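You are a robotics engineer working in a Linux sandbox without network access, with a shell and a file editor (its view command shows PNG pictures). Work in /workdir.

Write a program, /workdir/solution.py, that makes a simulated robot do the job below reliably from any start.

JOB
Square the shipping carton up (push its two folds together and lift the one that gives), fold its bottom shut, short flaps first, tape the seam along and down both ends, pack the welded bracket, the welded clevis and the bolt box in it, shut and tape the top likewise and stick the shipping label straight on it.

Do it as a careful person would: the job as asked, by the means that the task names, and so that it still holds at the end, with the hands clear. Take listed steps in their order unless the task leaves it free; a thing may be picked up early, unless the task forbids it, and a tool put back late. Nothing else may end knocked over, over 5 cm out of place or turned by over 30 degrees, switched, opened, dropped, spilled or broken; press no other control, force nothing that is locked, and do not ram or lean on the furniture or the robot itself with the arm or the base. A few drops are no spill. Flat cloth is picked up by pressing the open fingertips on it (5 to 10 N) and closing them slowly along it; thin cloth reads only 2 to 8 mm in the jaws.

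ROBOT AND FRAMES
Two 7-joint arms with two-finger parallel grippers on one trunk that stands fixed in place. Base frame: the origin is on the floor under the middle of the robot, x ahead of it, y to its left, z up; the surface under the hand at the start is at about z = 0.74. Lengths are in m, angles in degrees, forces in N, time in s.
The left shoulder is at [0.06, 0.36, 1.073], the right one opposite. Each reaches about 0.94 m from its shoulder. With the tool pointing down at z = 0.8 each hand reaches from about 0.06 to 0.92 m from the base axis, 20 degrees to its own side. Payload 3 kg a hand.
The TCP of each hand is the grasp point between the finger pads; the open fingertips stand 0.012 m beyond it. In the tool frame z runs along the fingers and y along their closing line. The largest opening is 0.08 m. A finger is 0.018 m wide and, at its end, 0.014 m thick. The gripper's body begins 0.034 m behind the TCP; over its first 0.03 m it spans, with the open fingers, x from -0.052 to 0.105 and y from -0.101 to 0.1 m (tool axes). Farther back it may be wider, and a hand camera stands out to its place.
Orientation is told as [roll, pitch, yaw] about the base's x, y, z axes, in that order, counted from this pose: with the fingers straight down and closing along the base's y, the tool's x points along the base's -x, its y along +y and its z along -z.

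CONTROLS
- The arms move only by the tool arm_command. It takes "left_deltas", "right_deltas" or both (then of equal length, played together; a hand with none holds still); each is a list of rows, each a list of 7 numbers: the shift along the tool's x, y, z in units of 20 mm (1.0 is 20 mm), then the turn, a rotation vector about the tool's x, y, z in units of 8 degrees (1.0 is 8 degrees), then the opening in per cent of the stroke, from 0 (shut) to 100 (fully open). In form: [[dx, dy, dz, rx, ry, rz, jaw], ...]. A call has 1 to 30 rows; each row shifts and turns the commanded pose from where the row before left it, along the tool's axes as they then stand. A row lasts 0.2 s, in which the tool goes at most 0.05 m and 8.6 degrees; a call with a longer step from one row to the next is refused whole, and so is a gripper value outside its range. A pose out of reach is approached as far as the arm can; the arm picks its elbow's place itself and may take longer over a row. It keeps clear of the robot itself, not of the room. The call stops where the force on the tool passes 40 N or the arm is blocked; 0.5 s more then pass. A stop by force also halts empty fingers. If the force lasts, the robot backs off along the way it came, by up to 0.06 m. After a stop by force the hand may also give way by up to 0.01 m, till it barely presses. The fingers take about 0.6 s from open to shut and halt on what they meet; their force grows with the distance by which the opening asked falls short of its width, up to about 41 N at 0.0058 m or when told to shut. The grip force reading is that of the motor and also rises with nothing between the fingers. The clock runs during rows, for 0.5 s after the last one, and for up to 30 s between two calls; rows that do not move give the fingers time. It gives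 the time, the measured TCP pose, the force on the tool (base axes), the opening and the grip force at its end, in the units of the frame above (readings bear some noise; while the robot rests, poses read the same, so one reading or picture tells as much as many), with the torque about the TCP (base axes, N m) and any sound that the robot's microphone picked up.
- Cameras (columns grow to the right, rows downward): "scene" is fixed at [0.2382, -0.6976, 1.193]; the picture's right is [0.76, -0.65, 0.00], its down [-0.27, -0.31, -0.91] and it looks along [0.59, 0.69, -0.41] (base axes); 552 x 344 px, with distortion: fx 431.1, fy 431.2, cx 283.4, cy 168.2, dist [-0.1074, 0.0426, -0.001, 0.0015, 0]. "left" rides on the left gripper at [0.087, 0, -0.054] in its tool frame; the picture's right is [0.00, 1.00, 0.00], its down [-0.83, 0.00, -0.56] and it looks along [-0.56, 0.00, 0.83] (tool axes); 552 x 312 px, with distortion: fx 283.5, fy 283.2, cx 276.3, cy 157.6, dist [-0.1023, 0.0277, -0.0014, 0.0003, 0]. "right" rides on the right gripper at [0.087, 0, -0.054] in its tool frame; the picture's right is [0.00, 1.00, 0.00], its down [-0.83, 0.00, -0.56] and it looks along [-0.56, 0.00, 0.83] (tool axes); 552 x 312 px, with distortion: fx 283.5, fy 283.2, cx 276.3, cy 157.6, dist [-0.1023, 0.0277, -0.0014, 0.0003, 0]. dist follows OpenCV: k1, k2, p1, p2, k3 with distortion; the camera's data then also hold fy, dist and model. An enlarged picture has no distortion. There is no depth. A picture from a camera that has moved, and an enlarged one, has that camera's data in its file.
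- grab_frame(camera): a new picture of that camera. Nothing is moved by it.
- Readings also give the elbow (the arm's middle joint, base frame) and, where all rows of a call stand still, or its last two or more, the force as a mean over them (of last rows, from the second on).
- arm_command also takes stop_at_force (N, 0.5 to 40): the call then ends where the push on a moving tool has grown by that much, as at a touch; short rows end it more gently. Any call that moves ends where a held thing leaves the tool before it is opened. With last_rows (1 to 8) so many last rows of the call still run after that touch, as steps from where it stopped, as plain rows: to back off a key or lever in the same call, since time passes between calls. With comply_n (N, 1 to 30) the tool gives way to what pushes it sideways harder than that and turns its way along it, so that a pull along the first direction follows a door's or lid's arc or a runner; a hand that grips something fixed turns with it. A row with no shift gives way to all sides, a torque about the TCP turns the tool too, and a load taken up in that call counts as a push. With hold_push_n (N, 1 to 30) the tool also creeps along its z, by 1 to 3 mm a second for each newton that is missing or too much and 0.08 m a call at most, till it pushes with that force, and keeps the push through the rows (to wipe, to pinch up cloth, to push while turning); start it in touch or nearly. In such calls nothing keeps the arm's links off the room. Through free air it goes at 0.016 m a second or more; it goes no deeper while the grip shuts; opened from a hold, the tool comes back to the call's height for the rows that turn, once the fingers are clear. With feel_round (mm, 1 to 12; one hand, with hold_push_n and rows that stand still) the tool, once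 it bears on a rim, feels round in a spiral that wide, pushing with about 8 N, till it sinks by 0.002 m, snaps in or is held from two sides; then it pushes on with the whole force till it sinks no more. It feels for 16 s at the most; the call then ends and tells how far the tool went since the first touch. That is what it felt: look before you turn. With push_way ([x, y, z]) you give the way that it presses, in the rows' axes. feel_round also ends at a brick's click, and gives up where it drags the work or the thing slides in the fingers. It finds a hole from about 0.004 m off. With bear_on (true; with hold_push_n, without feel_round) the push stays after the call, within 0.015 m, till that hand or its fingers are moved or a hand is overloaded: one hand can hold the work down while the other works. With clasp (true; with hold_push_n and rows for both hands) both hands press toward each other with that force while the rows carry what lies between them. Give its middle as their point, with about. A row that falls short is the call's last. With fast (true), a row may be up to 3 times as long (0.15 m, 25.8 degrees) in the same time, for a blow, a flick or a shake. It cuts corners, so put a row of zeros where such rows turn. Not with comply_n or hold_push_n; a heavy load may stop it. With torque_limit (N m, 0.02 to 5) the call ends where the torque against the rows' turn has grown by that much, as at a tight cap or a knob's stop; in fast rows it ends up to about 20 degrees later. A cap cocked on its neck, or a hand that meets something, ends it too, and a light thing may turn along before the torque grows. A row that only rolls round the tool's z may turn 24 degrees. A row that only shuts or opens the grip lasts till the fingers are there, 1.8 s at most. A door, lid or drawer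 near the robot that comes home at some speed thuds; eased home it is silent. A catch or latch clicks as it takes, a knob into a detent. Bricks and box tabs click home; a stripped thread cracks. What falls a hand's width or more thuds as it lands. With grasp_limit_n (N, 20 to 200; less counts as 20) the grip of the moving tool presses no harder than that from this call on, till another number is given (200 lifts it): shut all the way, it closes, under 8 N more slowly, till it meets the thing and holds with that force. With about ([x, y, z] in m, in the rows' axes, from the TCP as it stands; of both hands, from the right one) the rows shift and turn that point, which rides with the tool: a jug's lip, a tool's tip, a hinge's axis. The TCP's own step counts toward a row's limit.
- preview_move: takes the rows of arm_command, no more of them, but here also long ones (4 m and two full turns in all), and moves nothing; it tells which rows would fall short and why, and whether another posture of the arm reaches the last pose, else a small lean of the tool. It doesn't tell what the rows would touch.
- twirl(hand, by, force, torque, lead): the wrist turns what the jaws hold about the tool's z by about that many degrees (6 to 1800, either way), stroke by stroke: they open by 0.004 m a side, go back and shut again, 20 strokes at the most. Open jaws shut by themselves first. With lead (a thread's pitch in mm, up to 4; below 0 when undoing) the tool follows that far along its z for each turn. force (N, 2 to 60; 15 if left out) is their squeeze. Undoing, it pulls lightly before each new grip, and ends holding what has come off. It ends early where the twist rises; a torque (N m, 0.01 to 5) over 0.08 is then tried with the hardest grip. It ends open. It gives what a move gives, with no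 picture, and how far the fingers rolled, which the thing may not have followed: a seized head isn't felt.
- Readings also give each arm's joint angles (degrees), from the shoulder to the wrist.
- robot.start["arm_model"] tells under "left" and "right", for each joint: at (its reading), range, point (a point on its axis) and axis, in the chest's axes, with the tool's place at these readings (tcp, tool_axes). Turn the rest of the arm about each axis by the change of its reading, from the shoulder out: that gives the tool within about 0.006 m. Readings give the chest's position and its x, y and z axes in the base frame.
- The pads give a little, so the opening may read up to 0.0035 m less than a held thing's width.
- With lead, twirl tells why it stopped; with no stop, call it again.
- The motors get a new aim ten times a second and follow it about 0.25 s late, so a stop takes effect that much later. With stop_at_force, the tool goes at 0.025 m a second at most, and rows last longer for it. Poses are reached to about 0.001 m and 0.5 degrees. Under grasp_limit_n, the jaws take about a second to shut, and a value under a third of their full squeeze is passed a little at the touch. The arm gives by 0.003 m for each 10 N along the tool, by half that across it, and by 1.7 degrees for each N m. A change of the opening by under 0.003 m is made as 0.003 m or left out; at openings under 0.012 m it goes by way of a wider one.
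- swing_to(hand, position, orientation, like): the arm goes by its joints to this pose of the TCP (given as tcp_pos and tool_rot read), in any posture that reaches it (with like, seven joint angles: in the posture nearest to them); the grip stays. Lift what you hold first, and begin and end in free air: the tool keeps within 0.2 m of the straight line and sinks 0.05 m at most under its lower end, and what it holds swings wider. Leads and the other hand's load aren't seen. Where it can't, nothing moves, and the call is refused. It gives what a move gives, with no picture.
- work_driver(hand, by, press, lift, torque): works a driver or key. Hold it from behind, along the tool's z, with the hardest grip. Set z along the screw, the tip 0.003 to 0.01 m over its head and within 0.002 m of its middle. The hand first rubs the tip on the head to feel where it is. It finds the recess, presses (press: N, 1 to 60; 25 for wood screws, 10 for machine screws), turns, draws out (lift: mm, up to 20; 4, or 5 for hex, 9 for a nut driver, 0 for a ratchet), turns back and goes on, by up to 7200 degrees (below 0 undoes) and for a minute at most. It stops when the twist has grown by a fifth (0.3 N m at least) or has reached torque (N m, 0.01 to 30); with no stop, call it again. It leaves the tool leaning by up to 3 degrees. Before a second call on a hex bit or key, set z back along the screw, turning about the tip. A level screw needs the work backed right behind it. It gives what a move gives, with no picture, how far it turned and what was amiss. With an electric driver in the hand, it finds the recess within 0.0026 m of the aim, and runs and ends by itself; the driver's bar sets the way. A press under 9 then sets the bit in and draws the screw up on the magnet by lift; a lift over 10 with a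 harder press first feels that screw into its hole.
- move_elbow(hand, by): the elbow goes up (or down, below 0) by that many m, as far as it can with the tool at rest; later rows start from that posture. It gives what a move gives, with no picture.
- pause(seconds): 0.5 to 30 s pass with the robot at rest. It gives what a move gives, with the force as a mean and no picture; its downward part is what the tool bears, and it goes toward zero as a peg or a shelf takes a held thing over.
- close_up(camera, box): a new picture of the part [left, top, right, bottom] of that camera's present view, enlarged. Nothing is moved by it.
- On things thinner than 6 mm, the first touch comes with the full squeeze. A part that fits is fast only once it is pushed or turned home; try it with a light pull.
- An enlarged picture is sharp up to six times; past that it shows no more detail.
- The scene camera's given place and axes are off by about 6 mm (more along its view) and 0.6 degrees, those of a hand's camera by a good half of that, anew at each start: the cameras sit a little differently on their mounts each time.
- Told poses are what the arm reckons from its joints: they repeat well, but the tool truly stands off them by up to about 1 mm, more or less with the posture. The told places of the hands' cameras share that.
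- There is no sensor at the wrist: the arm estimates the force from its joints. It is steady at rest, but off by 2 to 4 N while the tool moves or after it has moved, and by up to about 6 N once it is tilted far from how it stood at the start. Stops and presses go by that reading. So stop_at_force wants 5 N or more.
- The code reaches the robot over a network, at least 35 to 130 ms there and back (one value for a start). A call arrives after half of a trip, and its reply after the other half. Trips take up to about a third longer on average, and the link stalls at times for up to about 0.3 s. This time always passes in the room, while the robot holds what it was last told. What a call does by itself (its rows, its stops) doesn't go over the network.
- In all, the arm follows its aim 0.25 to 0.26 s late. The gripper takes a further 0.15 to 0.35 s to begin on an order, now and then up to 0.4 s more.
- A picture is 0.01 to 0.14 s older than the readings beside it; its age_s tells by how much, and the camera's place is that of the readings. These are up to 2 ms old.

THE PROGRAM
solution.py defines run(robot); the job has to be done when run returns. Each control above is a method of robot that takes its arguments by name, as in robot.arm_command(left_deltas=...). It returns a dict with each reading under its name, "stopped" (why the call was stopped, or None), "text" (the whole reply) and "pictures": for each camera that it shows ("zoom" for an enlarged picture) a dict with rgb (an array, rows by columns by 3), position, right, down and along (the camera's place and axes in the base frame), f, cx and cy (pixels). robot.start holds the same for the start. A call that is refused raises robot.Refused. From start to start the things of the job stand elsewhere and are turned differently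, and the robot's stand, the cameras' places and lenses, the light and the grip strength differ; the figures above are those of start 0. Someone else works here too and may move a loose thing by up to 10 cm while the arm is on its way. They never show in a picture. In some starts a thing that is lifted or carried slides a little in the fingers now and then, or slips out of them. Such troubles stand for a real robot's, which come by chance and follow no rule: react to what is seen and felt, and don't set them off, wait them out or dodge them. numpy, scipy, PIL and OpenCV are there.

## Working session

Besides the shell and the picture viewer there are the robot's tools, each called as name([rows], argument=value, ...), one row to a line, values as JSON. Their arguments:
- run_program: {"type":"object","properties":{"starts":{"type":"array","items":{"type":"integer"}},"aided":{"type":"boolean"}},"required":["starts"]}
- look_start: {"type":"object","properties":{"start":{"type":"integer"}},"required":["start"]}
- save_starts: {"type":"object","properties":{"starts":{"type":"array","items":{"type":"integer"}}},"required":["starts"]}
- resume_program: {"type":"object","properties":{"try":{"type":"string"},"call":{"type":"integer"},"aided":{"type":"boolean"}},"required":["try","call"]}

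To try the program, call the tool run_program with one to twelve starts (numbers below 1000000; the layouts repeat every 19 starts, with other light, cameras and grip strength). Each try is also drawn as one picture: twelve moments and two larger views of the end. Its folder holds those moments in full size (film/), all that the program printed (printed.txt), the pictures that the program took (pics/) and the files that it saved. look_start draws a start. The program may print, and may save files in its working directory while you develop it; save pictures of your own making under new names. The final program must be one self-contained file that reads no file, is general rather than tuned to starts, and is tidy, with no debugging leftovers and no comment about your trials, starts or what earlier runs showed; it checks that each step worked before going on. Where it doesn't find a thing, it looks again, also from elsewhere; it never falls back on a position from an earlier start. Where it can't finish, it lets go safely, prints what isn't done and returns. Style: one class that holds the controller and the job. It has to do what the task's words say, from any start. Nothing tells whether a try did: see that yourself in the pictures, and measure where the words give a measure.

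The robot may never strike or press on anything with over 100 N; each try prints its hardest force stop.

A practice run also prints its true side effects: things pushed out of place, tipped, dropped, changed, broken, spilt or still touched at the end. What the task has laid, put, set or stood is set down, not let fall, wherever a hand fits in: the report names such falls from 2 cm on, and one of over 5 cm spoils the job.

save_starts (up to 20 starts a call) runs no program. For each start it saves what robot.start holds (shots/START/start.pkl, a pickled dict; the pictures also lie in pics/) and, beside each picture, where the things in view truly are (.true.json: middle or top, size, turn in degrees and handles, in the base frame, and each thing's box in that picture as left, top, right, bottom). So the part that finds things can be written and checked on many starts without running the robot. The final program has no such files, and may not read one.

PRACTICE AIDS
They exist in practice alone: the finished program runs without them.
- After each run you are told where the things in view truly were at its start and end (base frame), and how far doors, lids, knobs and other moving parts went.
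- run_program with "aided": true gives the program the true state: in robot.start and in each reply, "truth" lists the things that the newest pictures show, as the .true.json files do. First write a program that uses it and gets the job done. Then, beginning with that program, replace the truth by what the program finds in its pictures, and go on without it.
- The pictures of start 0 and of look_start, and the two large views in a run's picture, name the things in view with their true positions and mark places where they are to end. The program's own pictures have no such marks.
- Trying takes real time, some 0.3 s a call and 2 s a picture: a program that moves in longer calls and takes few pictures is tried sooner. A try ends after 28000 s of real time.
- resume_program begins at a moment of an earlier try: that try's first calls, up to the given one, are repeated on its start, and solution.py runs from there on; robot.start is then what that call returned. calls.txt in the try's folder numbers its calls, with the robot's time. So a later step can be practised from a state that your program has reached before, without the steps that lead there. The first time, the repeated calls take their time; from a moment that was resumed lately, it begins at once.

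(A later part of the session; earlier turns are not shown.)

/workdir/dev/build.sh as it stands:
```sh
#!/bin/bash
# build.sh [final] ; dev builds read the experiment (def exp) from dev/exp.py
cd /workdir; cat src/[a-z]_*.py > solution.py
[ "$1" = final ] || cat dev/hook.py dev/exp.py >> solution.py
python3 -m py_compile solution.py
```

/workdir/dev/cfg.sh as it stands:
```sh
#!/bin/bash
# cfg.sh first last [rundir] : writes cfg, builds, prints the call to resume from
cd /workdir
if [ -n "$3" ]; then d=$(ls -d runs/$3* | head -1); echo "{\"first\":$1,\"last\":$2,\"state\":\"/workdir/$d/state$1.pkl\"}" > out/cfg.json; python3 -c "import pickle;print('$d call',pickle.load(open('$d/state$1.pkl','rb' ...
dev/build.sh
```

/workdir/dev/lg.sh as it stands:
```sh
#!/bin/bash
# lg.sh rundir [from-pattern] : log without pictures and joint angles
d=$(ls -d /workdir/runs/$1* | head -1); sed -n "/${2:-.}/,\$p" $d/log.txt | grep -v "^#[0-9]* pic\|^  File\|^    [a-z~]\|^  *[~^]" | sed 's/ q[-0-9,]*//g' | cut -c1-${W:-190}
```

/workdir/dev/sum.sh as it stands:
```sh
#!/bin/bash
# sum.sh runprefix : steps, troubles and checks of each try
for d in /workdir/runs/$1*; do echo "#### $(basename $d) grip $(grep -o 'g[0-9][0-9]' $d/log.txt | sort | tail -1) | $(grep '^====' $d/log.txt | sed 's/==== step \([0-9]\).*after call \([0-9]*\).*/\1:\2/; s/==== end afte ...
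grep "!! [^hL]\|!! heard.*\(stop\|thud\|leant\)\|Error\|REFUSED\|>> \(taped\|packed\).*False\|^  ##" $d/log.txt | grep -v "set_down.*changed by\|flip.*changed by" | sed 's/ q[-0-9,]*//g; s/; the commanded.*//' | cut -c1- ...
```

View /workdir/out/a.png

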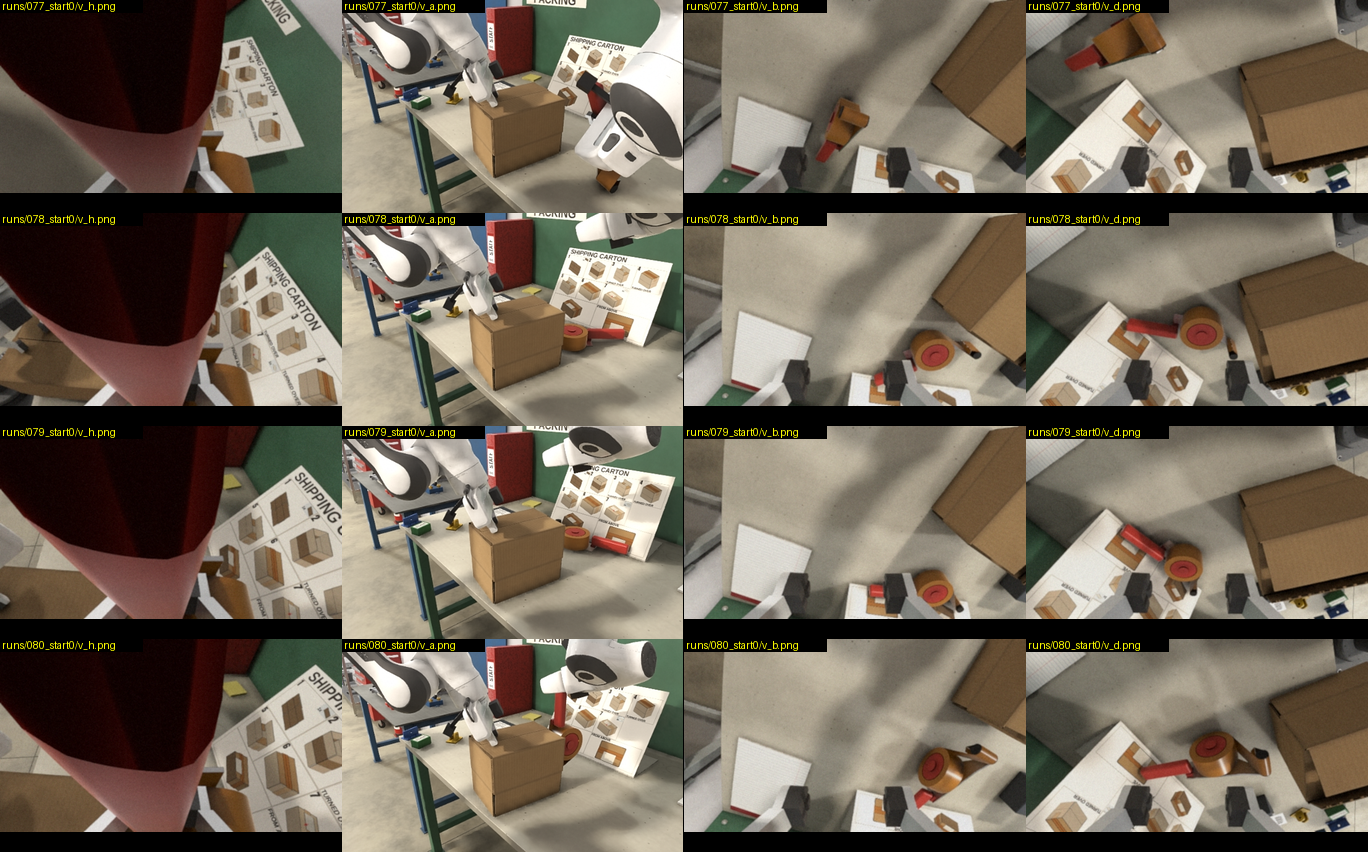

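```bash
cd /workdir; for s in 103 106 107 108; do echo "== $s"; grep -v "^#[0-9]* pic\|>>" runs/060_start$s/log.txt | sed 's/ q[-0-9,]*//g; s/; the commanded.*//' | awk '/left the tool/{print; next} /grip.*g[1-9]/{print; next}' | cut -c1-150; tail -2 runs/060_start$s/log.txt | cut -c1-100; done; sed -n '/def exp/,$p' runs/060_start103/solution.py | tail -5; grep "^@" runs/060_start107/log.txt | cut -c1-100 | head -24
```

```text
== 103
#17 28 pick/grip L 775,329,768 F2,0,1 w6.0g44
#24 40 grip R 678,-508,769 F1,0,2 w21.9g44
@ 40 grip gun:-54,18,-0 t0 w21.9 g44 bra:3,-1,10 t0 w6.0 g44
#53 76 pick/grip L 777,329,769 F1,1,0 w6.0g44
#60 90 grip R 678,-507,769 F1,-1,2 w21.9g44
@ 90 grip gun:-55,17,0 t0 w21.9 g44 bra:4,-1,10 t0 w6.0 g44
#89 125 pick/grip L 777,329,769 F1,0,-0 w6.0g44
#96 139 grip R 678,-507,770 F-3,-0,7 w21.9g44
@ 139 grip gun:-53,18,0 t0 w21.9 g44 bra:3,-0,10 t0 w6.0 g44
#99 141  R 678,-507,866 F1,0,1 w0.0g32 !! stopped in row 4 (right hand): the held thing left the tool
@ 141 stopped in row 4 (right hand): the held thing left the tool; the comma gun:-45,9,96 t0 w0.0 g32 bra:3,-0,10 t0 w6.0 g44
#105 149 grip R 678,-507,865 F1,0,0 w79.8 q-5,31,-8,108,6,42,-17
#106 150  R 678,-507,986 F-0,0,-0 w79.8 q-5,20,-10,105,4,56,-16
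== 106
#11 20 pick/grip L 762,276,768 F1,-1,2 w27.9g22
#13 23  L 762,276,918 F1,-0,1 w0.0g17 !! heard: thud stopped in row 3 (left hand): the held thing left the tool
@ 23 stopped in row 3 (left hand): the held thing left the tool; the comman gun:99,42,248 t0 w79.9 g0 cle:1,1,159 t0 w0.0 g17
#24 35 pick/grip L 760,275,768 F0,-0,2 w27.9g22
#31 46 grip R 701,-602,769 F0,0,-0 w22.1g23
@ 46 grip gun:-53,17,-0 t0 w22.1 g23 cle:-1,0,9 t0 w27.9 g23
#60 80 pick/grip L 760,277,768 F-0,1,1 w27.9g22
#61 81 pick L 760,276,798 F1,1,-0 w0.0g16 !! stopped in row 3 (left hand): the held thing left the tool
@ 81 stopped in row 3 (left hand): the held thing left the tool; the comman gun:-54,16,100 t0 w79.9 g0 cle:-1,0,39 t0 w0.0 g16
#66 84 grip R 700,-602,869 F1,0,0 w79.9 q-13,38,-9,95,7,48,-38
#67 86  R 701,-602,989 F1,0,-1 w79.9 q-13,28,-10,91,5,61,-37
== 107
#11 20 pick/grip L 716,168,768 F0,0,1 w28.1g24
#18 32 grip R 745,-632,769 F-2,-1,1 w22.1g24
@ 32 grip gun:-53,18,0 t0 w22.1 g24 cle:1,0,8 t0 w28.1 g24
#30 44  L 716,169,930 F1,-0,-2 w28.1g24 R 745,-632,931 F-0,-2,0 w0.0g18 !! stopped in row 11 (right hand): the held thing left the tool
@ 44 stopped in row 11 (right hand): the held thing left the tool; the comm gun:-2,-32,162 t0 w0.0 g18 cle:0,1,8 t0 w28.1 g24
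#42 62 pick/grip L 715,169,768 F1,-1,2 w28.1g24
#51 78 grip R 705,-692,769 F0,0,0 w22.1g24
@ 78 grip gun:-54,18,0 t0 w22.1 g24 cle:0,1,8 t0 w28.1 g24
#80 114 pick/grip L 714,170,769 F0,-0,2 w28.1g24
#81 116 pick L 714,169,799 F1,-0,0 w17.2 !! stopped in row 3 (left hand): the held thing left the tool
@ 116 stopped in row 3 (left hand): the held thing left the tool; the comman gun:-54,18,100 t0 w79.9 g0 cle:1,-1,40 t0 w17.2 g1
#84 116  L 714,169,796 F1,1,1 w0.0g19 !! stopped in row 1 (left hand): the held thing left the tool
RuntimeError: stopped in row 3 (left hand): the held thing left the tool
RuntimeError: stopped in row 1 (left hand): the held thing left the tool
RuntimeError: stopped in row 1 (left hand): the held thing left the tool; the commanded pose is now 

== 108
#11 18 pick/grip L 609,266,769 F-1,0,-2 w27.9g27
#12 20 pick L 609,265,799 F2,2,-2 w0.0g21 !! stopped in row 3 (left hand): the held thing left the tool
@ 20 stopped in row 3 (left hand): the held thing left the tool; the comman gun:44,62,244 t0 w80.1 g0 cle:-1,1,40 t0 w0.0 g21
#23 32 pick/grip L 611,265,768 F1,-1,-2 w27.9g27
#30 44 grip R 699,-551,769 F-1,0,-0 w22.0g27
@ 44 grip gun:-52,17,-0 t0 w22.0 g27 cle:0,1,8 t0 w27.9 g27
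#59 80 pick/grip L 613,264,768 F1,1,-0 w0.0g22
#68 93 pick/grip L 693,295,768 F1,-1,-0 w27.9g27
#75 106 grip R 700,-551,769 F1,-1,-1 w22.0g27
@ 106 grip gun:-52,17,-0 t0 w22.0 g27 cle:0,-0,9 t0 w27.9 g27
#98 133 grip R 699,-551,769 F-1,-1,-0 w79.9 q-11,46,-6,98,7,37,-27
#99 134  L 693,296,869 F1,0,-1 w79.4 q-3,30,9,108,-7,42,-47 R 699,-552,870 F-0,-0,-1 w79.9 q-10,35,-
        log(f'==== step {i} {steps[i][0]} after call {px.n}', {k: np.round(v, 3).tolist() for k, v in j.places.items()}, j.front_edge, j.left_edge)
        steps[i][1]()
    pickle.dump({'n': px.n, 'vars': {k: v for k, v in j.__dict__.items() if k not in ('robot', 'state') and not callable(v)}}, open(f'state{i+1}.pkl', 'wb'))
    log('==== end after call', px.n)
    j.rest('left', 'right')
@ part clevis
@ 32 grip gun:-53,18,0 t0 w22.1 g24 cle:1,0,8 t0 w28.1 g24
@ 34 lift gun:-48,18,23 t25 w22.1 g24 cle:1,1,9 t0 w28.1 g24
@ 38      gun:-48,17,22 t24 w22.1 g24 cle:1,1,8 t0 w28.1 g24
@ 41      gun:-48,18,22 t24 w22.1 g24 cle:1,0,9 t0 w28.1 g24
@ 44 stopped in row 11 (right hand): the held thing left the tool; the comm gun:-2,-32,162 t0 w0.0 g
@ 78 grip gun:-54,18,0 t0 w22.1 g24 cle:0,1,8 t0 w28.1 g24
@ 80 lift gun:-48,18,23 t25 w22.1 g24 cle:-0,-0,8 t0 w28.1 g24
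@ 84      gun:-49,17,23 t25 w22.1 g24 cle:-0,0,9 t0 w28.1 g24
@ 87      gun:-49,18,22 t25 w22.1 g24 cle:1,-0,9 t0 w28.1 g24
@ 91      gun:-48,17,22 t25 w22.1 g24 cle:1,-0,9 t0 w28.1 g24
@ 94      gun:-48,18,23 t25 w22.1 g23 cle:0,0,9 t0 w28.1 g24
@ 98      gun:-48,18,22 t25 w22.1 g24 cle:0,-1,9 t0 w28.1 g24
@ 116 stopped in row 3 (left hand): the held thing left the tool; the comman gun:-54,18,100 t0 w79.9
```

```bash
cd /workdir; dev/cfg.sh 0 8
```

```text
(no output)
```

run_program(starts=[100,101,102,104,105,109], aided=true)

```text
start 100: the program ran to its end; ended at 612 s after 335 calls; force stops 0; side effects: none; picture: runs/081_start100/film.png
truly, at the start (base frame, m): shipping carton middle [0.713, -0.323, 0.742], turned -73.0 degrees; welded bracket middle [0.687, -0.113, 0.759], turned -3.0 degrees; shipping carton inside top [0.67, -0.336, 0.818], turned -73.0 degrees; welded clevis middle [0.78, 0.083, 0.759], turned 149.0 degrees; bolt box middle [0.718, -0.015, 0.756], turned 123.0 degrees; shipping label middle [0.852, -0.087, 0.815], turned -106.0 degrees; shipping carton left bottom flap middle [0.621, -0.314, 0.748], turned to 0.0 degrees (shut 90.0, open 0.0); shipping carton front bottom flap middle [0.628, -0.349, 0.742], turned to 0.0 degrees (shut 90.0, open 0.0); shipping carton left wall middle [0.702, -0.289, 0.748], turned to 2.0 degrees (shut 90.0, open 0.0); shipping carton back bottom flap middle [0.672, -0.492, 0.751], turned to 0.0 degrees (shut 90.0, open 0.0); shipping carton right bottom flap middle [0.686, -0.525, 0.744], turned to -0.0 degrees (shut 90.0, open 0.0); shipping carton back wall middle [0.757, -0.466, 0.751], turned to 178.0 degrees (shut 90.0, open 0.0); shipping carton left top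 flap middle [0.784, -0.264, 0.748], turned to 0.0 degrees (shut 90.0, open 0.0)
truly, at the end (base frame, m): shipping carton middle [0.595, -0.337, 0.866], turned -23.0 degrees; welded bracket middle [0.575, 0.12, 0.759], turned 20.0 degrees; shipping carton inside top [0.625, -0.266, 0.911], turned -23.0 degrees; welded clevis middle [0.78, 0.083, 0.759], turned 149.0 degrees; bolt box middle [0.573, 0.238, 0.756], turned -160.0 degrees; shipping label middle [0.852, -0.087, 0.815], turned -106.0 degrees; shipping carton left bottom flap middle [0.559, -0.24, 0.914], turned to 88.7 degrees (shut 90.0, open 0.0); shipping carton front bottom flap middle [0.607, -0.309, 0.94], turned to 52.9 degrees (shut 90.0, open 0.0); shipping carton back bottom flap middle [0.648, -0.225, 0.94], turned to 52.8 degrees (shut 90.0, open 0.0); shipping carton left wall middle [0.524, -0.224, 0.866], turned to 87.7 degrees (shut 90.0, open 0.0); shipping carton back wall middle [0.66, -0.197, 0.866], turned to 92.3 degrees (shut 90.0, open 0.0); shipping carton right bottom flap middle [0.696, -0.294, 0.914], turned to 88.7 degrees (shut 90.0, open 0.0); shipping carton left top flap middle [0.524, -0.224, 0.782], turned to 0.0 degrees (shut 90.0, open 0.0); shipping carton right wall middle [0.731, -0.31, 0.866], turned to 87.7 degrees (shut 90.0, open 0.0); shipping carton front top flap middle [0.595, -0.337, 0.778], turned to 0.3 degrees (shut 90.0, open 0.0); shipping carton back top flap middle [0.659, -0.198, 0.778], turned to 1.8 degrees (shut 90.0, open 0.0)
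truly, parts that move: shipping carton left bottom flap turns from 90 (shut) to 0 (open) degrees: 0 at the start, 0 to 114.8 on the way, 88.7 at the end; shipping carton front bottom flap turns from 90 (shut) to 0 (open) degrees: 0 at the start, -1.1 to 90.3 on the way, 52.9 at the end; shipping carton left wall turns from 90 (shut) to 0 (open) degrees: 2 at the start, 2 to 135 on the way, 87.7 at the end; shipping carton back bottom flap turns from 90 (shut) to 0 (open) degrees: 0 at the start, -1.5 to 90.3 on the way, 52.8 at the end; shipping carton right bottom flap turns from 90 (shut) to 0 (open) degrees: -0 at the start, -0 to 119.2 on the way, 88.7 at the end; shipping carton back wall turns from 90 (shut) to 0 (open) degrees: 178 at the start, 45 to 178 on the way, 92.3 at the end; shipping carton left top flap turns from 90 (shut) to 0 (open) degrees: 0 at the start, 0 to 0 on the way, 0 at the end; shipping carton front top flap turns from 90 (shut) to 0 (open) degrees: 0 at the start, 0 to 5.9 on the way, 0.3 at the end
RuntimeError: the gun can't be made out

start 101: the program ran to its end; ended at 418 s after 210 calls; force stops 0; side effects: none; picture: runs/081_start101/film.png
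truly, at the start (base frame, m): shipping carton middle [0.675, -0.211, 0.742], turned -101.0 degrees; welded bracket middle [0.672, 0.165, 0.759], turned -119.0 degrees; shipping carton inside top [0.631, -0.202, 0.818], turned -101.0 degrees; welded clevis middle [0.675, -0.002, 0.759], turned 35.0 degrees; bolt box middle [0.816, 0.178, 0.756], turned 114.0 degrees; shipping label middle [0.83, -0.02, 0.815], turned -109.0 degrees; shipping carton front bottom flap middle [0.588, -0.194, 0.742], turned to 0.0 degrees (shut 90.0, open 0.0); shipping carton back bottom flap middle [0.559, -0.341, 0.751], turned to 0.0 degrees (shut 90.0, open 0.0); shipping carton left bottom flap middle [0.598, -0.16, 0.748], turned to 0.0 degrees (shut 90.0, open 0.0); shipping carton right bottom flap middle [0.556, -0.376, 0.744], turned to -0.0 degrees (shut 90.0, open 0.0); shipping carton left wall middle [0.682, -0.177, 0.748], turned to 2.0 degrees (shut 90.0, open 0.0); shipping carton back wall middle [0.646, -0.358, 0.751], turned to 178.0 degrees (shut 90.0, open 0.0); shipping carton left top flap middle [0.765, -0.193, 0.748], turned to 0.0 degrees (shut 90.0, open 0.0); shipping carton front top flap middle [0.762, -0.228, 0.742], turned to 0.0 degrees (shut 90.0, open 0.0); shipping carton back top flap middle [0.733, -0.375, 0.751], turned to 0.0 degrees (shut 90.0, open 0.0)
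truly, at the end (base frame, m): shipping carton middle [0.665, -0.328, 0.792], turned 172.0 degrees; welded bracket middle [0.573, 0.088, 0.759], turned -160.0 degrees; shipping carton inside top [0.676, -0.252, 0.748], turned 172.0 degrees; welded clevis middle [0.572, 0.195, 0.759], turned 20.0 degrees; bolt box middle [0.816, 0.178, 0.756], turned 114.0 degrees; shipping label middle [0.83, -0.02, 0.815], turned -109.0 degrees; shipping carton right top flap middle [0.562, -0.236, 0.877], turned to -0.0 degrees (shut 90.0, open 0.0); shipping carton back top flap middle [0.686, -0.139, 0.854], turned to -73.2 degrees (shut 90.0, open 0.0); shipping carton back wall middle [0.681, -0.176, 0.792], turned to 92.5 degrees (shut 90.0, open 0.0); shipping carton right wall middle [0.562, -0.236, 0.792], turned to 87.5 degrees (shut 90.0, open 0.0); label feeder middle [0.854, -0.028, 0.777], turned -109.0 degrees; shipping carton back bottom flap middle [0.676, -0.213, 0.742], turned to 90.1 degrees (shut 90.0, open 0.0); shipping carton right bottom flap middle [0.6, -0.24, 0.746], turned to 89.8 degrees (shut 90.0, open 0.0); shipping carton left top flap middle [0.784, -0.268, 0.877], turned to 0.0 degrees (shut 90.0, open 0.0); shipping carton front top flap middle [0.66, -0.365, 0.854], turned to -73.6 degrees (shut 90.0, open 0.0); shipping carton front bottom flap middle [0.671, -0.291, 0.742], turned to 90.1 degrees (shut 90.0, open 0.0)
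truly, parts that move: shipping carton front bottom flap turns from 90 (shut) to 0 (open) degrees: 0 at the start, -1.2 to 90.3 on the way, 90.1 at the end; shipping carton back bottom flap turns from 90 (shut) to 0 (open) degrees: 0 at the start, -1.5 to 90.3 on the way, 90.1 at the end; shipping carton left bottom flap turns from 90 (shut) to 0 (open) degrees: 0 at the start, 0 to 116 on the way, 89.8 at the end; shipping carton right bottom flap turns from 90 (shut) to 0 (open) degrees: -0 at the start, -0 to 119.2 on the way, 89.8 at the end; shipping carton left wall turns from 90 (shut) to 0 (open) degrees: 2 at the start, 2 to 135 on the way, 87.5 at the end; shipping carton back wall turns from 90 (shut) to 0 (open) degrees: 178 at the start, 45 to 178 on the way, 92.5 at the end; shipping carton left top flap turns from 90 (shut) to 0 (open) degrees: 0 at the start, 0 to 0 on the way, 0 at the end; shipping carton front top flap turns from 90 (shut) to 0 (open) degrees: 0 at the start, -141.8 to 5.1 on the way, -73.6 at the end
RuntimeError: a pose is out of reach

start 102: the program ran to its end; ended at 138 s after 76 calls; force stops 1, the hardest at 47 N; side effects: dp carton right is still touched; dp carton left is still touched; dp label is still touched; picture: runs/081_start102/film.png
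truly, at the start (base frame, m): shipping carton middle [0.695, -0.197, 0.742], turned -79.0 degrees; welded bracket middle [0.691, 0.17, 0.759], turned 160.0 degrees; shipping carton inside top [0.652, -0.205, 0.818], turned -79.0 degrees; welded clevis middle [0.806, 0.173, 0.759], turned -112.0 degrees; bolt box middle [0.676, 0.048, 0.756], turned 170.0 degrees; shipping label middle [0.764, 0.011, 0.815], turned -89.0 degrees; shipping carton back bottom flap middle [0.637, -0.361, 0.751], turned to 0.0 degrees (shut 90.0, open 0.0); shipping carton front bottom flap middle [0.608, -0.214, 0.742], turned to 0.0 degrees (shut 90.0, open 0.0); shipping carton left bottom flap middle [0.605, -0.178, 0.748], turned to 0.0 degrees (shut 90.0, open 0.0); shipping carton right bottom flap middle [0.647, -0.394, 0.744], turned to -0.0 degrees (shut 90.0, open 0.0); label feeder middle [0.79, 0.012, 0.777], turned -89.0 degrees; shipping carton back wall middle [0.724, -0.344, 0.751], turned to 178.0 degrees (shut 90.0, open 0.0); shipping carton left wall middle [0.689, -0.162, 0.748], turned to 2.0 degrees (shut 90.0, open 0.0)
truly, at the end (base frame, m): shipping carton middle [0.549, -0.194, 0.875], turned -90.0 degrees; welded bracket middle [0.691, 0.17, 0.759], turned 160.0 degrees; shipping carton inside top [0.626, -0.197, 0.919], turned -90.0 degrees; welded clevis middle [0.806, 0.173, 0.759], turned -112.0 degrees; bolt box middle [0.568, 0.288, 0.756], turned -160.0 degrees; shipping label middle [0.764, 0.011, 0.815], turned -89.0 degrees; shipping carton right wall middle [0.626, -0.312, 0.867], turned to 85.2 degrees (shut 90.0, open 0.0); shipping carton left wall middle [0.626, -0.089, 0.882], turned to 85.2 degrees (shut 90.0, open 0.0); shipping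 carton right bottom flap middle [0.626, -0.318, 0.951], turned to -0.0 degrees (shut 90.0, open 0.0); shipping carton left bottom flap middle [0.627, -0.095, 0.967], turned to 0.0 degrees (shut 90.0, open 0.0); shipping carton left top flap middle [0.626, -0.084, 0.797], turned to 1.1 degrees (shut 90.0, open 0.0); shipping carton right top flap middle [0.625, -0.306, 0.782], turned to -0.0 degrees (shut 90.0, open 0.0); shipping carton back wall middle [0.702, -0.207, 0.874], turned to 94.8 degrees (shut 90.0, open 0.0); shipping carton back bottom flap middle [0.703, -0.213, 0.962], turned to 0.0 degrees (shut 90.0, open 0.0); shipping carton back top flap middle [0.702, -0.201, 0.785], turned to 0.5 degrees (shut 90.0, open 0.0); shipping carton front bottom flap middle [0.55, -0.201, 0.964], turned to 0.5 degrees (shut 90.0, open 0.0)
truly, parts that move: shipping carton back bottom flap turns from 90 (shut) to 0 (open) degrees: 0 at the start, 0 to 0 on the way, 0 at the end; shipping carton front bottom flap turns from 90 (shut) to 0 (open) degrees: 0 at the start, 0 to 0.5 on the way, 0.5 at the end; shipping carton left bottom flap turns from 90 (shut) to 0 (open) degrees: 0 at the start, 0 to 0 on the way, 0 at the end; shipping carton right bottom flap turns from 90 (shut) to 0 (open) degrees: -0 at the start, -0 to -0 on the way, -0 at the end; shipping carton back wall turns from 90 (shut) to 0 (open) degrees: 178 at the start, 45 to 178 on the way, 94.8 at the end; shipping carton left wall turns from 90 (shut) to 0 (open) degrees: 2 at the start, 2 to 135 on the way, 85.2 at the end; shipping carton back top flap turns from 90 (shut) to 0 (open) degrees: 0 at the start, -5.1 to 0.5 on the way, 0.5 at the end; shipping carton front top flap turns from 90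 (shut) to 0 (open) degrees: 0 at the start, 0 to 0.1 on the way, 0.1 at the end
RuntimeError: stopped in row 5 (left hand): the force on the tool passed its limit at 47 N (the read

start 104: the program ran to its end; ended at 551 s after 300 calls; force stops 4, the hardest at 42 N; side effects: none; picture: runs/081_start104/film.png
truly, at the start (base frame, m): shipping carton middle [0.73, -0.225, 0.742], turned -90.0 degrees; welded bracket middle [0.693, -0.057, 0.759], turned -128.0 degrees; shipping carton inside top [0.685, -0.225, 0.818], turned -90.0 degrees; welded clevis middle [0.646, 0.134, 0.759], turned -104.0 degrees; bolt box middle [0.768, 0.122, 0.756], turned 112.0 degrees; shipping label middle [0.82, -0.01, 0.815], turned -90.0 degrees; shipping carton back bottom flap middle [0.641, -0.375, 0.751], turned to 0.0 degrees (shut 90.0, open 0.0); shipping carton front bottom flap middle [0.641, -0.225, 0.742], turned to 0.0 degrees (shut 90.0, open 0.0); shipping carton left bottom flap middle [0.645, -0.19, 0.748], turned to 0.0 degrees (shut 90.0, open 0.0); shipping carton right bottom flap middle [0.645, -0.41, 0.744], turned to -0.0 degrees (shut 90.0, open 0.0); label feeder middle [0.846, -0.01, 0.777], turned -90.0 degrees; shipping carton back wall middle [0.73, -0.375, 0.751], turned to 178.0 degrees (shut 90.0, open 0.0); shipping carton left wall middle [0.73, -0.19, 0.748], turned to 2.0 degrees (shut 90.0, open 0.0); shipping carton right wall middle [0.73, -0.41, 0.744], turned to 2.0 degrees (shut 90.0, open 0.0); shipping carton back top flap middle [0.819, -0.375, 0.751], turned to 0.0 degrees (shut 90.0, open 0.0); shipping carton left top flap middle [0.815, -0.19, 0.748], turned to 0.0 degrees (shut 90.0, open 0.0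)
truly, at the end (base frame, m): shipping carton middle [0.663, -0.296, 0.792], turned 171.0 degrees; welded bracket middle [0.722, -0.197, 0.766], turned 171.0 degrees; shipping carton inside top [0.675, -0.22, 0.748], turned 171.0 degrees; welded clevis middle [0.646, 0.134, 0.759], turned -104.0 degrees; bolt box middle [0.768, 0.122, 0.756], turned 112.0 degrees; shipping label middle [0.82, -0.01, 0.815], turned -90.0 degrees; shipping carton left top flap middle [0.782, -0.237, 0.877], turned to 0.0 degrees (shut 90.0, open 0.0); shipping carton right top flap middle [0.561, -0.202, 0.877], turned to -0.0 degrees (shut 90.0, open 0.0); shipping carton back top flap middle [0.686, -0.107, 0.854], turned to -73.0 degrees (shut 90.0, open 0.0); shipping carton front top flap middle [0.657, -0.332, 0.854], turned to -73.6 degrees (shut 90.0, open 0.0); shipping carton back wall middle [0.681, -0.143, 0.792], turned to 92.5 degrees (shut 90.0, open 0.0); shipping carton left wall middle [0.782, -0.237, 0.792], turned to 87.5 degrees (shut 90.0, open 0.0); shipping carton right wall middle [0.561, -0.202, 0.792], turned to 87.5 degrees (shut 90.0, open 0.0); shipping carton back bottom flap middle [0.675, -0.181, 0.742], turned to 90.0 degrees (shut 90.0, open 0.0); shipping carton front bottom flap middle [0.669, -0.258, 0.742], turned to 90.0 degrees (shut 90.0, open 0.0); shipping carton left bottom flap middle [0.744, -0.232, 0.745], turned to 89.7 degrees (shut 90.0, open 0.0)
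truly, parts that move: shipping carton back bottom flap turns from 90 (shut) to 0 (open) degrees: 0 at the start, -1.5 to 90.3 on the way, 90 at the end; shipping carton front bottom flap turns from 90 (shut) to 0 (open) degrees: 0 at the start, -2.9 to 90.3 on the way, 90 at the end; shipping carton left bottom flap turns from 90 (shut) to 0 (open) degrees: 0 at the start, 0 to 118.1 on the way, 89.7 at the end; shipping carton right bottom flap turns from 90 (shut) to 0 (open) degrees: -0 at the start, -0 to 114.6 on the way, 89.7 at the end; shipping carton back wall turns from 90 (shut) to 0 (open) degrees: 178 at the start, 45 to 178 on the way, 92.5 at the end; shipping carton left wall turns from 90 (shut) to 0 (open) degrees: 2 at the start, 2 to 135 on the way, 87.5 at the end; shipping carton right wall turns from 90 (shut) to 0 (open) degrees: 2 at the start, 2 to 135 on the way, 87.5 at the end; shipping carton back top flap turns from 90 (shut) to 0 (open) degrees: 0 at the start, -142 to 6.7 on the way, -73 at the end
RuntimeError: a pose is out of reach

start 105: the program ran to its end; ended at 519 s after 283 calls; force stops 0; side effects: none; picture: runs/081_start105/film.png
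truly, at the start (base frame, m): shipping carton middle [0.767, -0.165, 0.742], turned -101.0 degrees; welded bracket middle [0.672, 0.054, 0.759], turned 148.0 degrees; shipping carton inside top [0.723, -0.156, 0.818], turned -101.0 degrees; welded clevis middle [0.577, 0.12, 0.759], turned -111.0 degrees; bolt box middle [0.811, 0.175, 0.756], turned 39.0 degrees; shipping label middle [0.82, 0.04, 0.815], turned -90.0 degrees; shipping carton back bottom flap middle [0.651, -0.295, 0.751], turned to 0.0 degrees (shut 90.0, open 0.0); shipping carton right bottom flap middle [0.648, -0.33, 0.744], turned to -0.0 degrees (shut 90.0, open 0.0); shipping carton back wall middle [0.738, -0.312, 0.751], turned to 178.0 degrees (shut 90.0, open 0.0); shipping carton right wall middle [0.731, -0.346, 0.744], turned to 2.0 degrees (shut 90.0, open 0.0); shipping carton front bottom flap middle [0.68, -0.148, 0.742], turned to 0.0 degrees (shut 90.0, open 0.0); shipping carton left bottom flap middle [0.69, -0.114, 0.748], turned to 0.0 degrees (shut 90.0, open 0.0); shipping carton back top flap middle [0.825, -0.329, 0.751], turned to 0.0 degrees (shut 90.0, open 0.0); shipping carton left wall middle [0.774, -0.13, 0.748], turned to 2.0 degrees (shut 90.0, open 0.0); shipping carton right top flap middle [0.815, -0.363, 0.744], turned to -0.0 degrees (shut 90.0, open 0.0); red tape gun middle [0.744, -0.556, 0.769], turned 10.0 degrees
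truly, at the end (base frame, m): shipping carton middle [0.622, -0.248, 0.866], turned -16.0 degrees; welded bracket middle [0.575, 0.363, 0.759], turned -160.0 degrees; shipping carton inside top [0.643, -0.175, 0.911], turned -16.0 degrees; welded clevis middle [0.577, 0.12, 0.759], turned -111.0 degrees; bolt box middle [0.811, 0.175, 0.756], turned 39.0 degrees; shipping label middle [0.82, 0.04, 0.815], turned -90.0 degrees; shipping carton left bottom flap middle [0.575, -0.156, 0.914], turned to 88.7 degrees (shut 90.0, open 0.0); shipping carton front bottom flap middle [0.631, -0.219, 0.94], turned to 52.9 degrees (shut 90.0, open 0.0); shipping carton back bottom flap middle [0.662, -0.132, 0.94], turned to 52.9 degrees (shut 90.0, open 0.0); shipping carton left wall middle [0.539, -0.144, 0.866], turned to 87.7 degrees (shut 90.0, open 0.0); shipping carton back wall middle [0.671, -0.103, 0.866], turned to 92.3 degrees (shut 90.0, open 0.0); shipping carton right bottom flap middle [0.718, -0.195, 0.914], turned to 88.7 degrees (shut 90.0, open 0.0); shipping carton left top flap middle [0.539, -0.144, 0.782], turned to 0.0 degrees (shut 90.0, open 0.0); shipping carton right wall middle [0.754, -0.207, 0.866], turned to 87.7 degrees (shut 90.0, open 0.0); shipping carton front top flap middle [0.622, -0.248, 0.778], turned to 0.2 degrees (shut 90.0, open 0.0); shipping carton back top flap middle [0.67, -0.104, 0.778], turned to 1.8 degrees (shut 90.0, open 0.0)
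truly, parts that move: shipping carton back bottom flap turns from 90 (shut) to 0 (open) degrees: 0 at the start, -1.5 to 90.3 on the way, 52.9 at the end; shipping carton right bottom flap turns from 90 (shut) to 0 (open) degrees: -0 at the start, -0 to 120.3 on the way, 88.7 at the end; shipping carton back wall turns from 90 (shut) to 0 (open) degrees: 178 at the start, 45 to 178 on the way, 92.3 at the end; shipping carton right wall turns from 90 (shut) to 0 (open) degrees: 2 at the start, 2 to 135 on the way, 87.7 at the end; shipping carton front bottom flap turns from 90 (shut) to 0 (open) degrees: 0 at the start, -1.5 to 90.3 on the way, 52.9 at the end; shipping carton left bottom flap turns from 90 (shut) to 0 (open) degrees: 0 at the start, 0 to 116.2 on the way, 88.7 at the end; shipping carton back top flap turns from 90 (shut) to 0 (open) degrees: 0 at the start, -0.4 to 6.4 on the way, 1.8 at the end; shipping carton left wall turns from 90 (shut) to 0 (open) degrees: 2 at the start, 2 to 135 on the way, 87.7 at the end
RuntimeError: the gun can't be made out

start 109: the program ran to its end; ended at 422 s after 233 calls; force stops 0; side effects: none; picture: runs/081_start109/film.png
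truly, at the start (base frame, m): shipping carton middle [0.73, -0.175, 0.742], turned -90.0 degrees; welded bracket middle [0.719, 0.241, 0.759], turned 88.0 degrees; shipping carton inside top [0.685, -0.175, 0.818], turned -90.0 degrees; welded clevis middle [0.661, 0.15, 0.759], turned 22.0 degrees; bolt box middle [0.608, 0.006, 0.756], turned 144.0 degrees; shipping label middle [0.82, 0.04, 0.815], turned -90.0 degrees; shipping carton front bottom flap middle [0.641, -0.175, 0.742], turned to 0.0 degrees (shut 90.0, open 0.0); shipping carton back bottom flap middle [0.641, -0.325, 0.751], turned to 0.0 degrees (shut 90.0, open 0.0); shipping carton left bottom flap middle [0.645, -0.14, 0.748], turned to 0.0 degrees (shut 90.0, open 0.0); shipping carton right bottom flap middle [0.645, -0.36, 0.744], turned to -0.0 degrees (shut 90.0, open 0.0); label feeder middle [0.846, 0.04, 0.777], turned -90.0 degrees; shipping carton left wall middle [0.73, -0.14, 0.748], turned to 2.0 degrees (shut 90.0, open 0.0); shipping carton back wall middle [0.73, -0.325, 0.751], turned to 178.0 degrees (shut 90.0, open 0.0); shipping carton right wall middle [0.73, -0.36, 0.744], turned to 2.0 degrees (shut 90.0, open 0.0)
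truly, at the end (base frame, m): shipping carton middle [0.642, -0.255, 0.866], turned -10.0 degrees; welded bracket middle [0.719, 0.241, 0.759], turned 88.0 degrees; shipping carton inside top [0.656, -0.179, 0.911], turned -10.0 degrees; welded clevis middle [0.661, 0.15, 0.759], turned 22.0 degrees; bolt box middle [0.574, 0.271, 0.756], turned -160.0 degrees; shipping label middle [0.82, 0.04, 0.815], turned -90.0 degrees; shipping carton left bottom flap middle [0.586, -0.168, 0.914], turned to 88.7 degrees (shut 90.0, open 0.0); shipping carton front bottom flap middle [0.648, -0.225, 0.94], turned to 52.9 degrees (shut 90.0, open 0.0); shipping carton back bottom flap middle [0.67, -0.135, 0.94], turned to 52.9 degrees (shut 90.0, open 0.0); shipping carton left wall middle [0.549, -0.159, 0.866], turned to 87.7 degrees (shut 90.0, open 0.0); shipping carton back wall middle [0.676, -0.105, 0.866], turned to 92.3 degrees (shut 90.0, open 0.0); shipping carton right bottom flap middle [0.732, -0.192, 0.914], turned to 88.7 degrees (shut 90.0, open 0.0); shipping carton left top flap middle [0.549, -0.159, 0.782], turned to 0.0 degrees (shut 90.0, open 0.0); shipping carton right wall middle [0.769, -0.2, 0.866], turned to 87.7 degrees (shut 90.0, open 0.0); shipping carton front top flap middle [0.643, -0.254, 0.778], turned to 0.8 degrees (shut 90.0, open 0.0); shipping carton back top flap middle [0.676, -0.106, 0.778], turned to 1.9 degrees (shut 90.0, open 0.0)
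truly, parts that move: shipping carton front bottom flap turns from 90 (shut) to 0 (open) degrees: 0 at the start, -1 to 90.3 on the way, 52.9 at the end; shipping carton back bottom flap turns from 90 (shut) to 0 (open) degrees: 0 at the start, -0.9 to 90.3 on the way, 52.9 at the end; shipping carton left bottom flap turns from 90 (shut) to 0 (open) degrees: 0 at the start, 0 to 114.7 on the way, 88.7 at the end; shipping carton right bottom flap turns from 90 (shut) to 0 (open) degrees: -0 at the start, -0 to 117 on the way, 88.7 at the end; shipping carton left wall turns from 90 (shut) to 0 (open) degrees: 2 at the start, 2 to 135 on the way, 87.7 at the end; shipping carton back wall turns from 90 (shut) to 0 (open) degrees: 178 at the start, 45 to 178 on the way, 92.3 at the end; shipping carton right wall turns from 90 (shut) to 0 (open) degrees: 2 at the start, 2 to 135 on the way, 87.7 at the end; shipping carton right top flap turns from 90 (shut) to 0 (open) degrees: -0 at the start, -0 to -0 on the way, -0 at the end
RuntimeError: the gun can't be made out
```

```bash
cd /workdir; N=7 dev/sum.sh 081
```

```text
#### 081_start100 grip g26 | 0:0 1:6 2:84 3:121 
    raise RuntimeError(f"the {name} can't be made out")
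RuntimeError: the gun can't be made out
  >> taped () False
    raise RuntimeError(f"the {name} can't be made out")
RuntimeError: the gun can't be made out
  >> taped () False
    raise RuntimeError(f"the {name} can't be made out")
#### 081_start101 grip g41 | 0:0 1:6 2:70 3:108 4:166 5:185 
#203 410 look/travel R 537,-57,1056 F-1,-2,-0 w63.8 !! right hand out of reach, approached as far as the arm can: row 12 (row 12: the arm would meet the other arm; short by 0.018 m and 0.0 degrees)
    raise RuntimeError(self.state["stopped"] or "a pose is out of reach")
RuntimeError: a pose is out of reach
#208 416 let_go/let_go L 573,87,907 F1,-0,-0 w51.8 !! left hand out of reach, approached as far as the arm can: row 1 (row 1: the arm would meet the other arm; short by 0.01 m and 0.0 degrees)
#209 417 let_go/let_go R 537,-57,1056 F-1,-2,1 w79.9 !! right hand out of reach, approached as far as the arm can: row 1 (row 1: the arm would meet the other arm; short by 0.01 m and 0.0 degrees)
#210 418 rest/travel L 573,87,907 F1,0,-1 w51.8 !! left hand out of reach, approached as far as the arm can: row 1 (row 1: the arm would meet the other arm; short by 0.036 m and 0.0 degrees)
    raise RuntimeError(self.state["stopped"] or "a pose is out of reach")
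#### 081_start102 grip g34 | 0:0 1:6 
#11 24 relay/pick L 678,47,770 F-1,-1,1 w71.1 !! stopped in row 2 (left hand): the force on the tool changed by as much as was asked
#76 138 square_up/stand_up L 636,-71,884 F-1,4,3 w55.5 R 632,-330,870 F3,0,1 w56.1 !! stopped in row 5 (left hand): the force on the tool passed its limit at 47 N (the readings are from after the stop)
    raise RuntimeError(self.state["stopped"] or "a pose is out of reach")
RuntimeError: stopped in row 5 (left hand): the force on the tool passed its limit at 47 N (the readings are from after the stop)
#### 081_start104 grip g43 | 0:0 1:6 2:69 3:106 4:163 5:182 
#206 412 look/travel R 652,-112,1051 F1,1,2 w15.6 !! right hand out of reach, approached as far as the arm can: row 10 (row 10: the arm would meet the other arm; short by 0.039 m and 7.0 degrees) stopped in row
    raise RuntimeError(self.state["stopped"] or "a pose is out of reach")
RuntimeError: stopped in row 11 (left hand): the force on the tool passed its limit at 42 N (the readings are from after the stop) (hand on the other arm)
  >> packed ('clevis',) False
#220 434 look/travel R 652,-128,1055 F-2,-2,1 w35.5 !! right hand out of reach, approached as far as the arm can: row 10 (row 10: the arm would meet the other arm; short by 0.039 m and 7.0 degrees) stopped in r
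    raise RuntimeError(self.state["stopped"] or "a pose is out of reach")
RuntimeError: stopped in row 10 (right hand): the force on the tool passed its limit at 40 N (the readings are from after the stop) (hand on the other arm)
#### 081_start105 grip g34 | 0:0 1:6 2:75 3:112 
    raise RuntimeError(f"the {name} can't be made out")
RuntimeError: the gun can't be made out
  >> taped () False
    raise RuntimeError(f"the {name} can't be made out")
RuntimeError: the gun can't be made out
  >> taped () False
    raise RuntimeError(f"the {name} can't be made out")
#### 081_start109 grip g30 | 0:0 1:6 2:70 3:109 
    raise RuntimeError(f"the {name} can't be made out")
RuntimeError: the gun can't be made out
  >> taped () False
    raise RuntimeError(f"the {name} can't be made out")
RuntimeError: the gun can't be made out
  >> taped () False
    raise RuntimeError(f"the {name} can't be made out")
```

```bash
cd /workdir; for s in 100 105 109; do echo == $s; W=200 dev/lg.sh 081_start$s "step 3" | grep "spot gun\|====\|take_gun\|heard" | head -7; done; grep "spot gun" runs/081_start{100,105,109,101,104}/log.txt | awk -F: '!s[$1]++' | cut -c1-150; cat dev/off.py
```

```text
== 100
==== step 3 tape the bottom after call 121 {'carton': [0.669, -0.271, -8.745, 87.36], 'gun': [0.751, -0.703, 33.028], 'feeder': [0.855, -0.086, -16.591], 'bracket': [0.578, 0.121, 19.584], 'clevis': [
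  >> spot gun [   0.779    -0.6386 -110.1024] match 0.80 truth ([0.749, -0.703, 0.769], 33.0, 0)
  >> spot gun [ 0.7501 -0.7034 33.0291] match 0.97 truth ([0.749, -0.703, 0.769], 33.0, 0)
  >> spot gun [  0.7716  -0.6379 -98.425 ] match 0.80 truth ([0.749, -0.703, 0.769], 33.0, 0)
  >> spot gun [ 0.751  -0.7034 32.9866] match 0.97 truth ([0.749, -0.703, 0.769], 33.0, 0)
  >> spot gun [ 0.7497 -0.7031 32.2746] match 0.76 truth ([0.749, -0.703, 0.769], 33.0, 0)
  >> spot gun [   0.7805   -0.6381 -112.0825] match 0.81 truth ([0.749, -0.703, 0.769], 33.0, 0)
== 105
==== step 3 tape the bottom after call 112 {'carton': [0.671, -0.18, -8.039, 87.112], 'gun': [0.744, -0.555, 10.316], 'feeder': [0.82, 0.04, 0.481], 'bracket': [0.574, 0.365, 19.929], 'clevis': [0.577
  >> spot gun [   0.7948   -0.5052 -131.1245] match 0.88 truth ([0.744, -0.556, 0.769], 10.0, 0)
  >> spot gun [ 0.7448 -0.5547 10.5592] match 0.97 truth ([0.744, -0.556, 0.769], 10.0, 0)
  >> spot gun [   0.7938   -0.5049 -128.9843] match 0.88 truth ([0.744, -0.556, 0.769], 10.0, 0)
  >> spot gun [ 0.7449 -0.555  10.4518] match 0.97 truth ([0.744, -0.556, 0.769], 10.0, 0)
  >> spot gun [   0.7991   -0.5081 -138.6117] match 0.80 truth ([0.744, -0.556, 0.769], 10.0, 0)
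  >> spot gun [ 0.7449 -0.5548 10.5274] match 0.97 truth ([0.744, -0.556, 0.769], 10.0, 0)
== 109
==== step 3 tape the bottom after call 109 {'carton': [0.671, -0.18, -7.789, 86.861], 'gun': [0.743, -0.555, 10.132], 'feeder': [0.82, 0.04, -0.085], 'bracket': [0.718, 0.242, 87.563], 'clevis': [0.66
  >> spot gun [   0.7935   -0.506  -129.9975] match 0.95 truth ([0.744, -0.556, 0.769], 10.0, 0)
  >> spot gun [ 0.7437 -0.5551 10.5304] match 0.95 truth ([0.744, -0.556, 0.769], 10.0, 0)
  >> spot gun [   0.7943   -0.5065 -131.1428] match 0.95 truth ([0.744, -0.556, 0.769], 10.0, 0)
  >> spot gun [ 0.7437 -0.5552 10.4789] match 0.97 truth ([0.744, -0.556, 0.769], 10.0, 0)
  >> spot gun [   0.8005   -0.5109 -142.8736] match 0.83 truth ([0.744, -0.556, 0.769], 10.0, 0)
  >> spot gun [ 0.7433 -0.555  10.5339] match 0.95 truth ([0.744, -0.556, 0.769], 10.0, 0)
runs/081_start100/log.txt:  >> spot gun [ 0.7508 -0.703  33.0276] match 0.90 truth ([0.749, -0.703, 0.769], 33.0, 0)
runs/081_start105/log.txt:  >> spot gun [ 0.7444 -0.5546 10.3158] match 0.98 truth ([0.744, -0.556, 0.769], 10.0, 0)
runs/081_start109/log.txt:  >> spot gun [ 0.7433 -0.555  10.1318] match 0.99 truth ([0.744, -0.556, 0.769], 10.0, 0)
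runs/081_start101/log.txt:  >> spot gun [ 0.7418 -0.5683 30.3062] match 0.98 truth ([0.741, -0.57, 0.769], 29.0, 0)
runs/081_start104/log.txt:  >> spot gun [ 0.7431 -0.6042 10.2295] match 0.98 truth ([0.744, -0.606, 0.769], 10.0, 0)
"""offline replay of a run's pictures: j,V,S=load(dir)"""
import sys,pickle,time,glob; sys.path.insert(0,'/workdir/dev')
from PIL import Image
exec(''.join(open(f).read() for f in sorted(glob.glob('/workdir/src/[a-z]_*.py'))))
np.set_printoptions(precision=4,suppress=True,linewidth=200)
NAMES = {'bracket': 'welded bracket', 'clevis': 'welded clevis', 'bolt box': 'bolt box', 'feeder': 'label feeder', 'gun': 'red tape gun', 'label': 'shipping label'}
class Fake:
    def grab_frame(s,camera): return {'pictures':{camera:s.pic}}
def load(d,only=None):
    d=glob.glob(f'/workdir/runs/{d}*')[0]; D=pickle.load(open(d+'/shots.pkl','rb')); r=Fake(); r.start=D['shots'][0][2]; j=Packer(r); j.mount=D['mount']; j.grey=dict(D['grey']); V=[]
    for i,(n,c,st,p,t,w) in enumerate(D['shots']):
        if only is not None and i not in only: V.append(None); continue
        r.pic={**p,'rgb':cv2.imdecode(p['rgb'],1)}; j.state=st; v=j.shoot(c); v['truth']=t; v['where']=w; v['n']=n
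        v['rgb']=cv2.undistort(r.pic['rgb'],v['lens'],np.array(p['dist'])); V.append(v)
    return j,V
def overlay(j,v,groups=(),S=1.5,text='',mask=None):
    im=v['rgb'] if mask is None else np.dstack([(j.colour(v,mask)*255).astype(np.uint8)]*3)
    im=cv2.resize(im,None,fx=S,fy=S,interpolation=cv2.INTER_CUBIC)
    for sol in groups:
        px=j.project(v,np.vstack(sol)); w,n=j.silhouette(px,[len(s) for s in sol])
        for q in (w@px+.5)*S-.5:
            if abs(q).max()<5000: cv2.circle(im,(int(q[0]*8),int(q[1]*8)),6,(255,0,255),-1,cv2.LINE_AA,3)
    h=cv2.resize((~v['open']).astype(np.uint8),None,fx=S,fy=S)>0; im[h]=im[h]*.6
    cv2.putText(im,str(text),(4,14),0,.5,(255,255,0)); return im
def sheet(ims,cols=2):
    ims=list(ims)+[ims[0]*0]*(-len(ims)%cols); Image.fromarray(np.vstack([np.hstack(ims[i:i+cols]) for i in range(0,len(ims),cols)])).save('/workdir/out/a.png')
def alltruth(V):
    T={}
    for v in V:
        if v: T.update(v['truth'])
    return T
def state(d,i):
    d=glob.glob(f'/workdir/runs/{d}*')[0]; j=Packer.__new__(Packer); j.__dict__.update(pickle.load(open(f'{d}/state{i}.pkl','rb'))['vars']); return j
```

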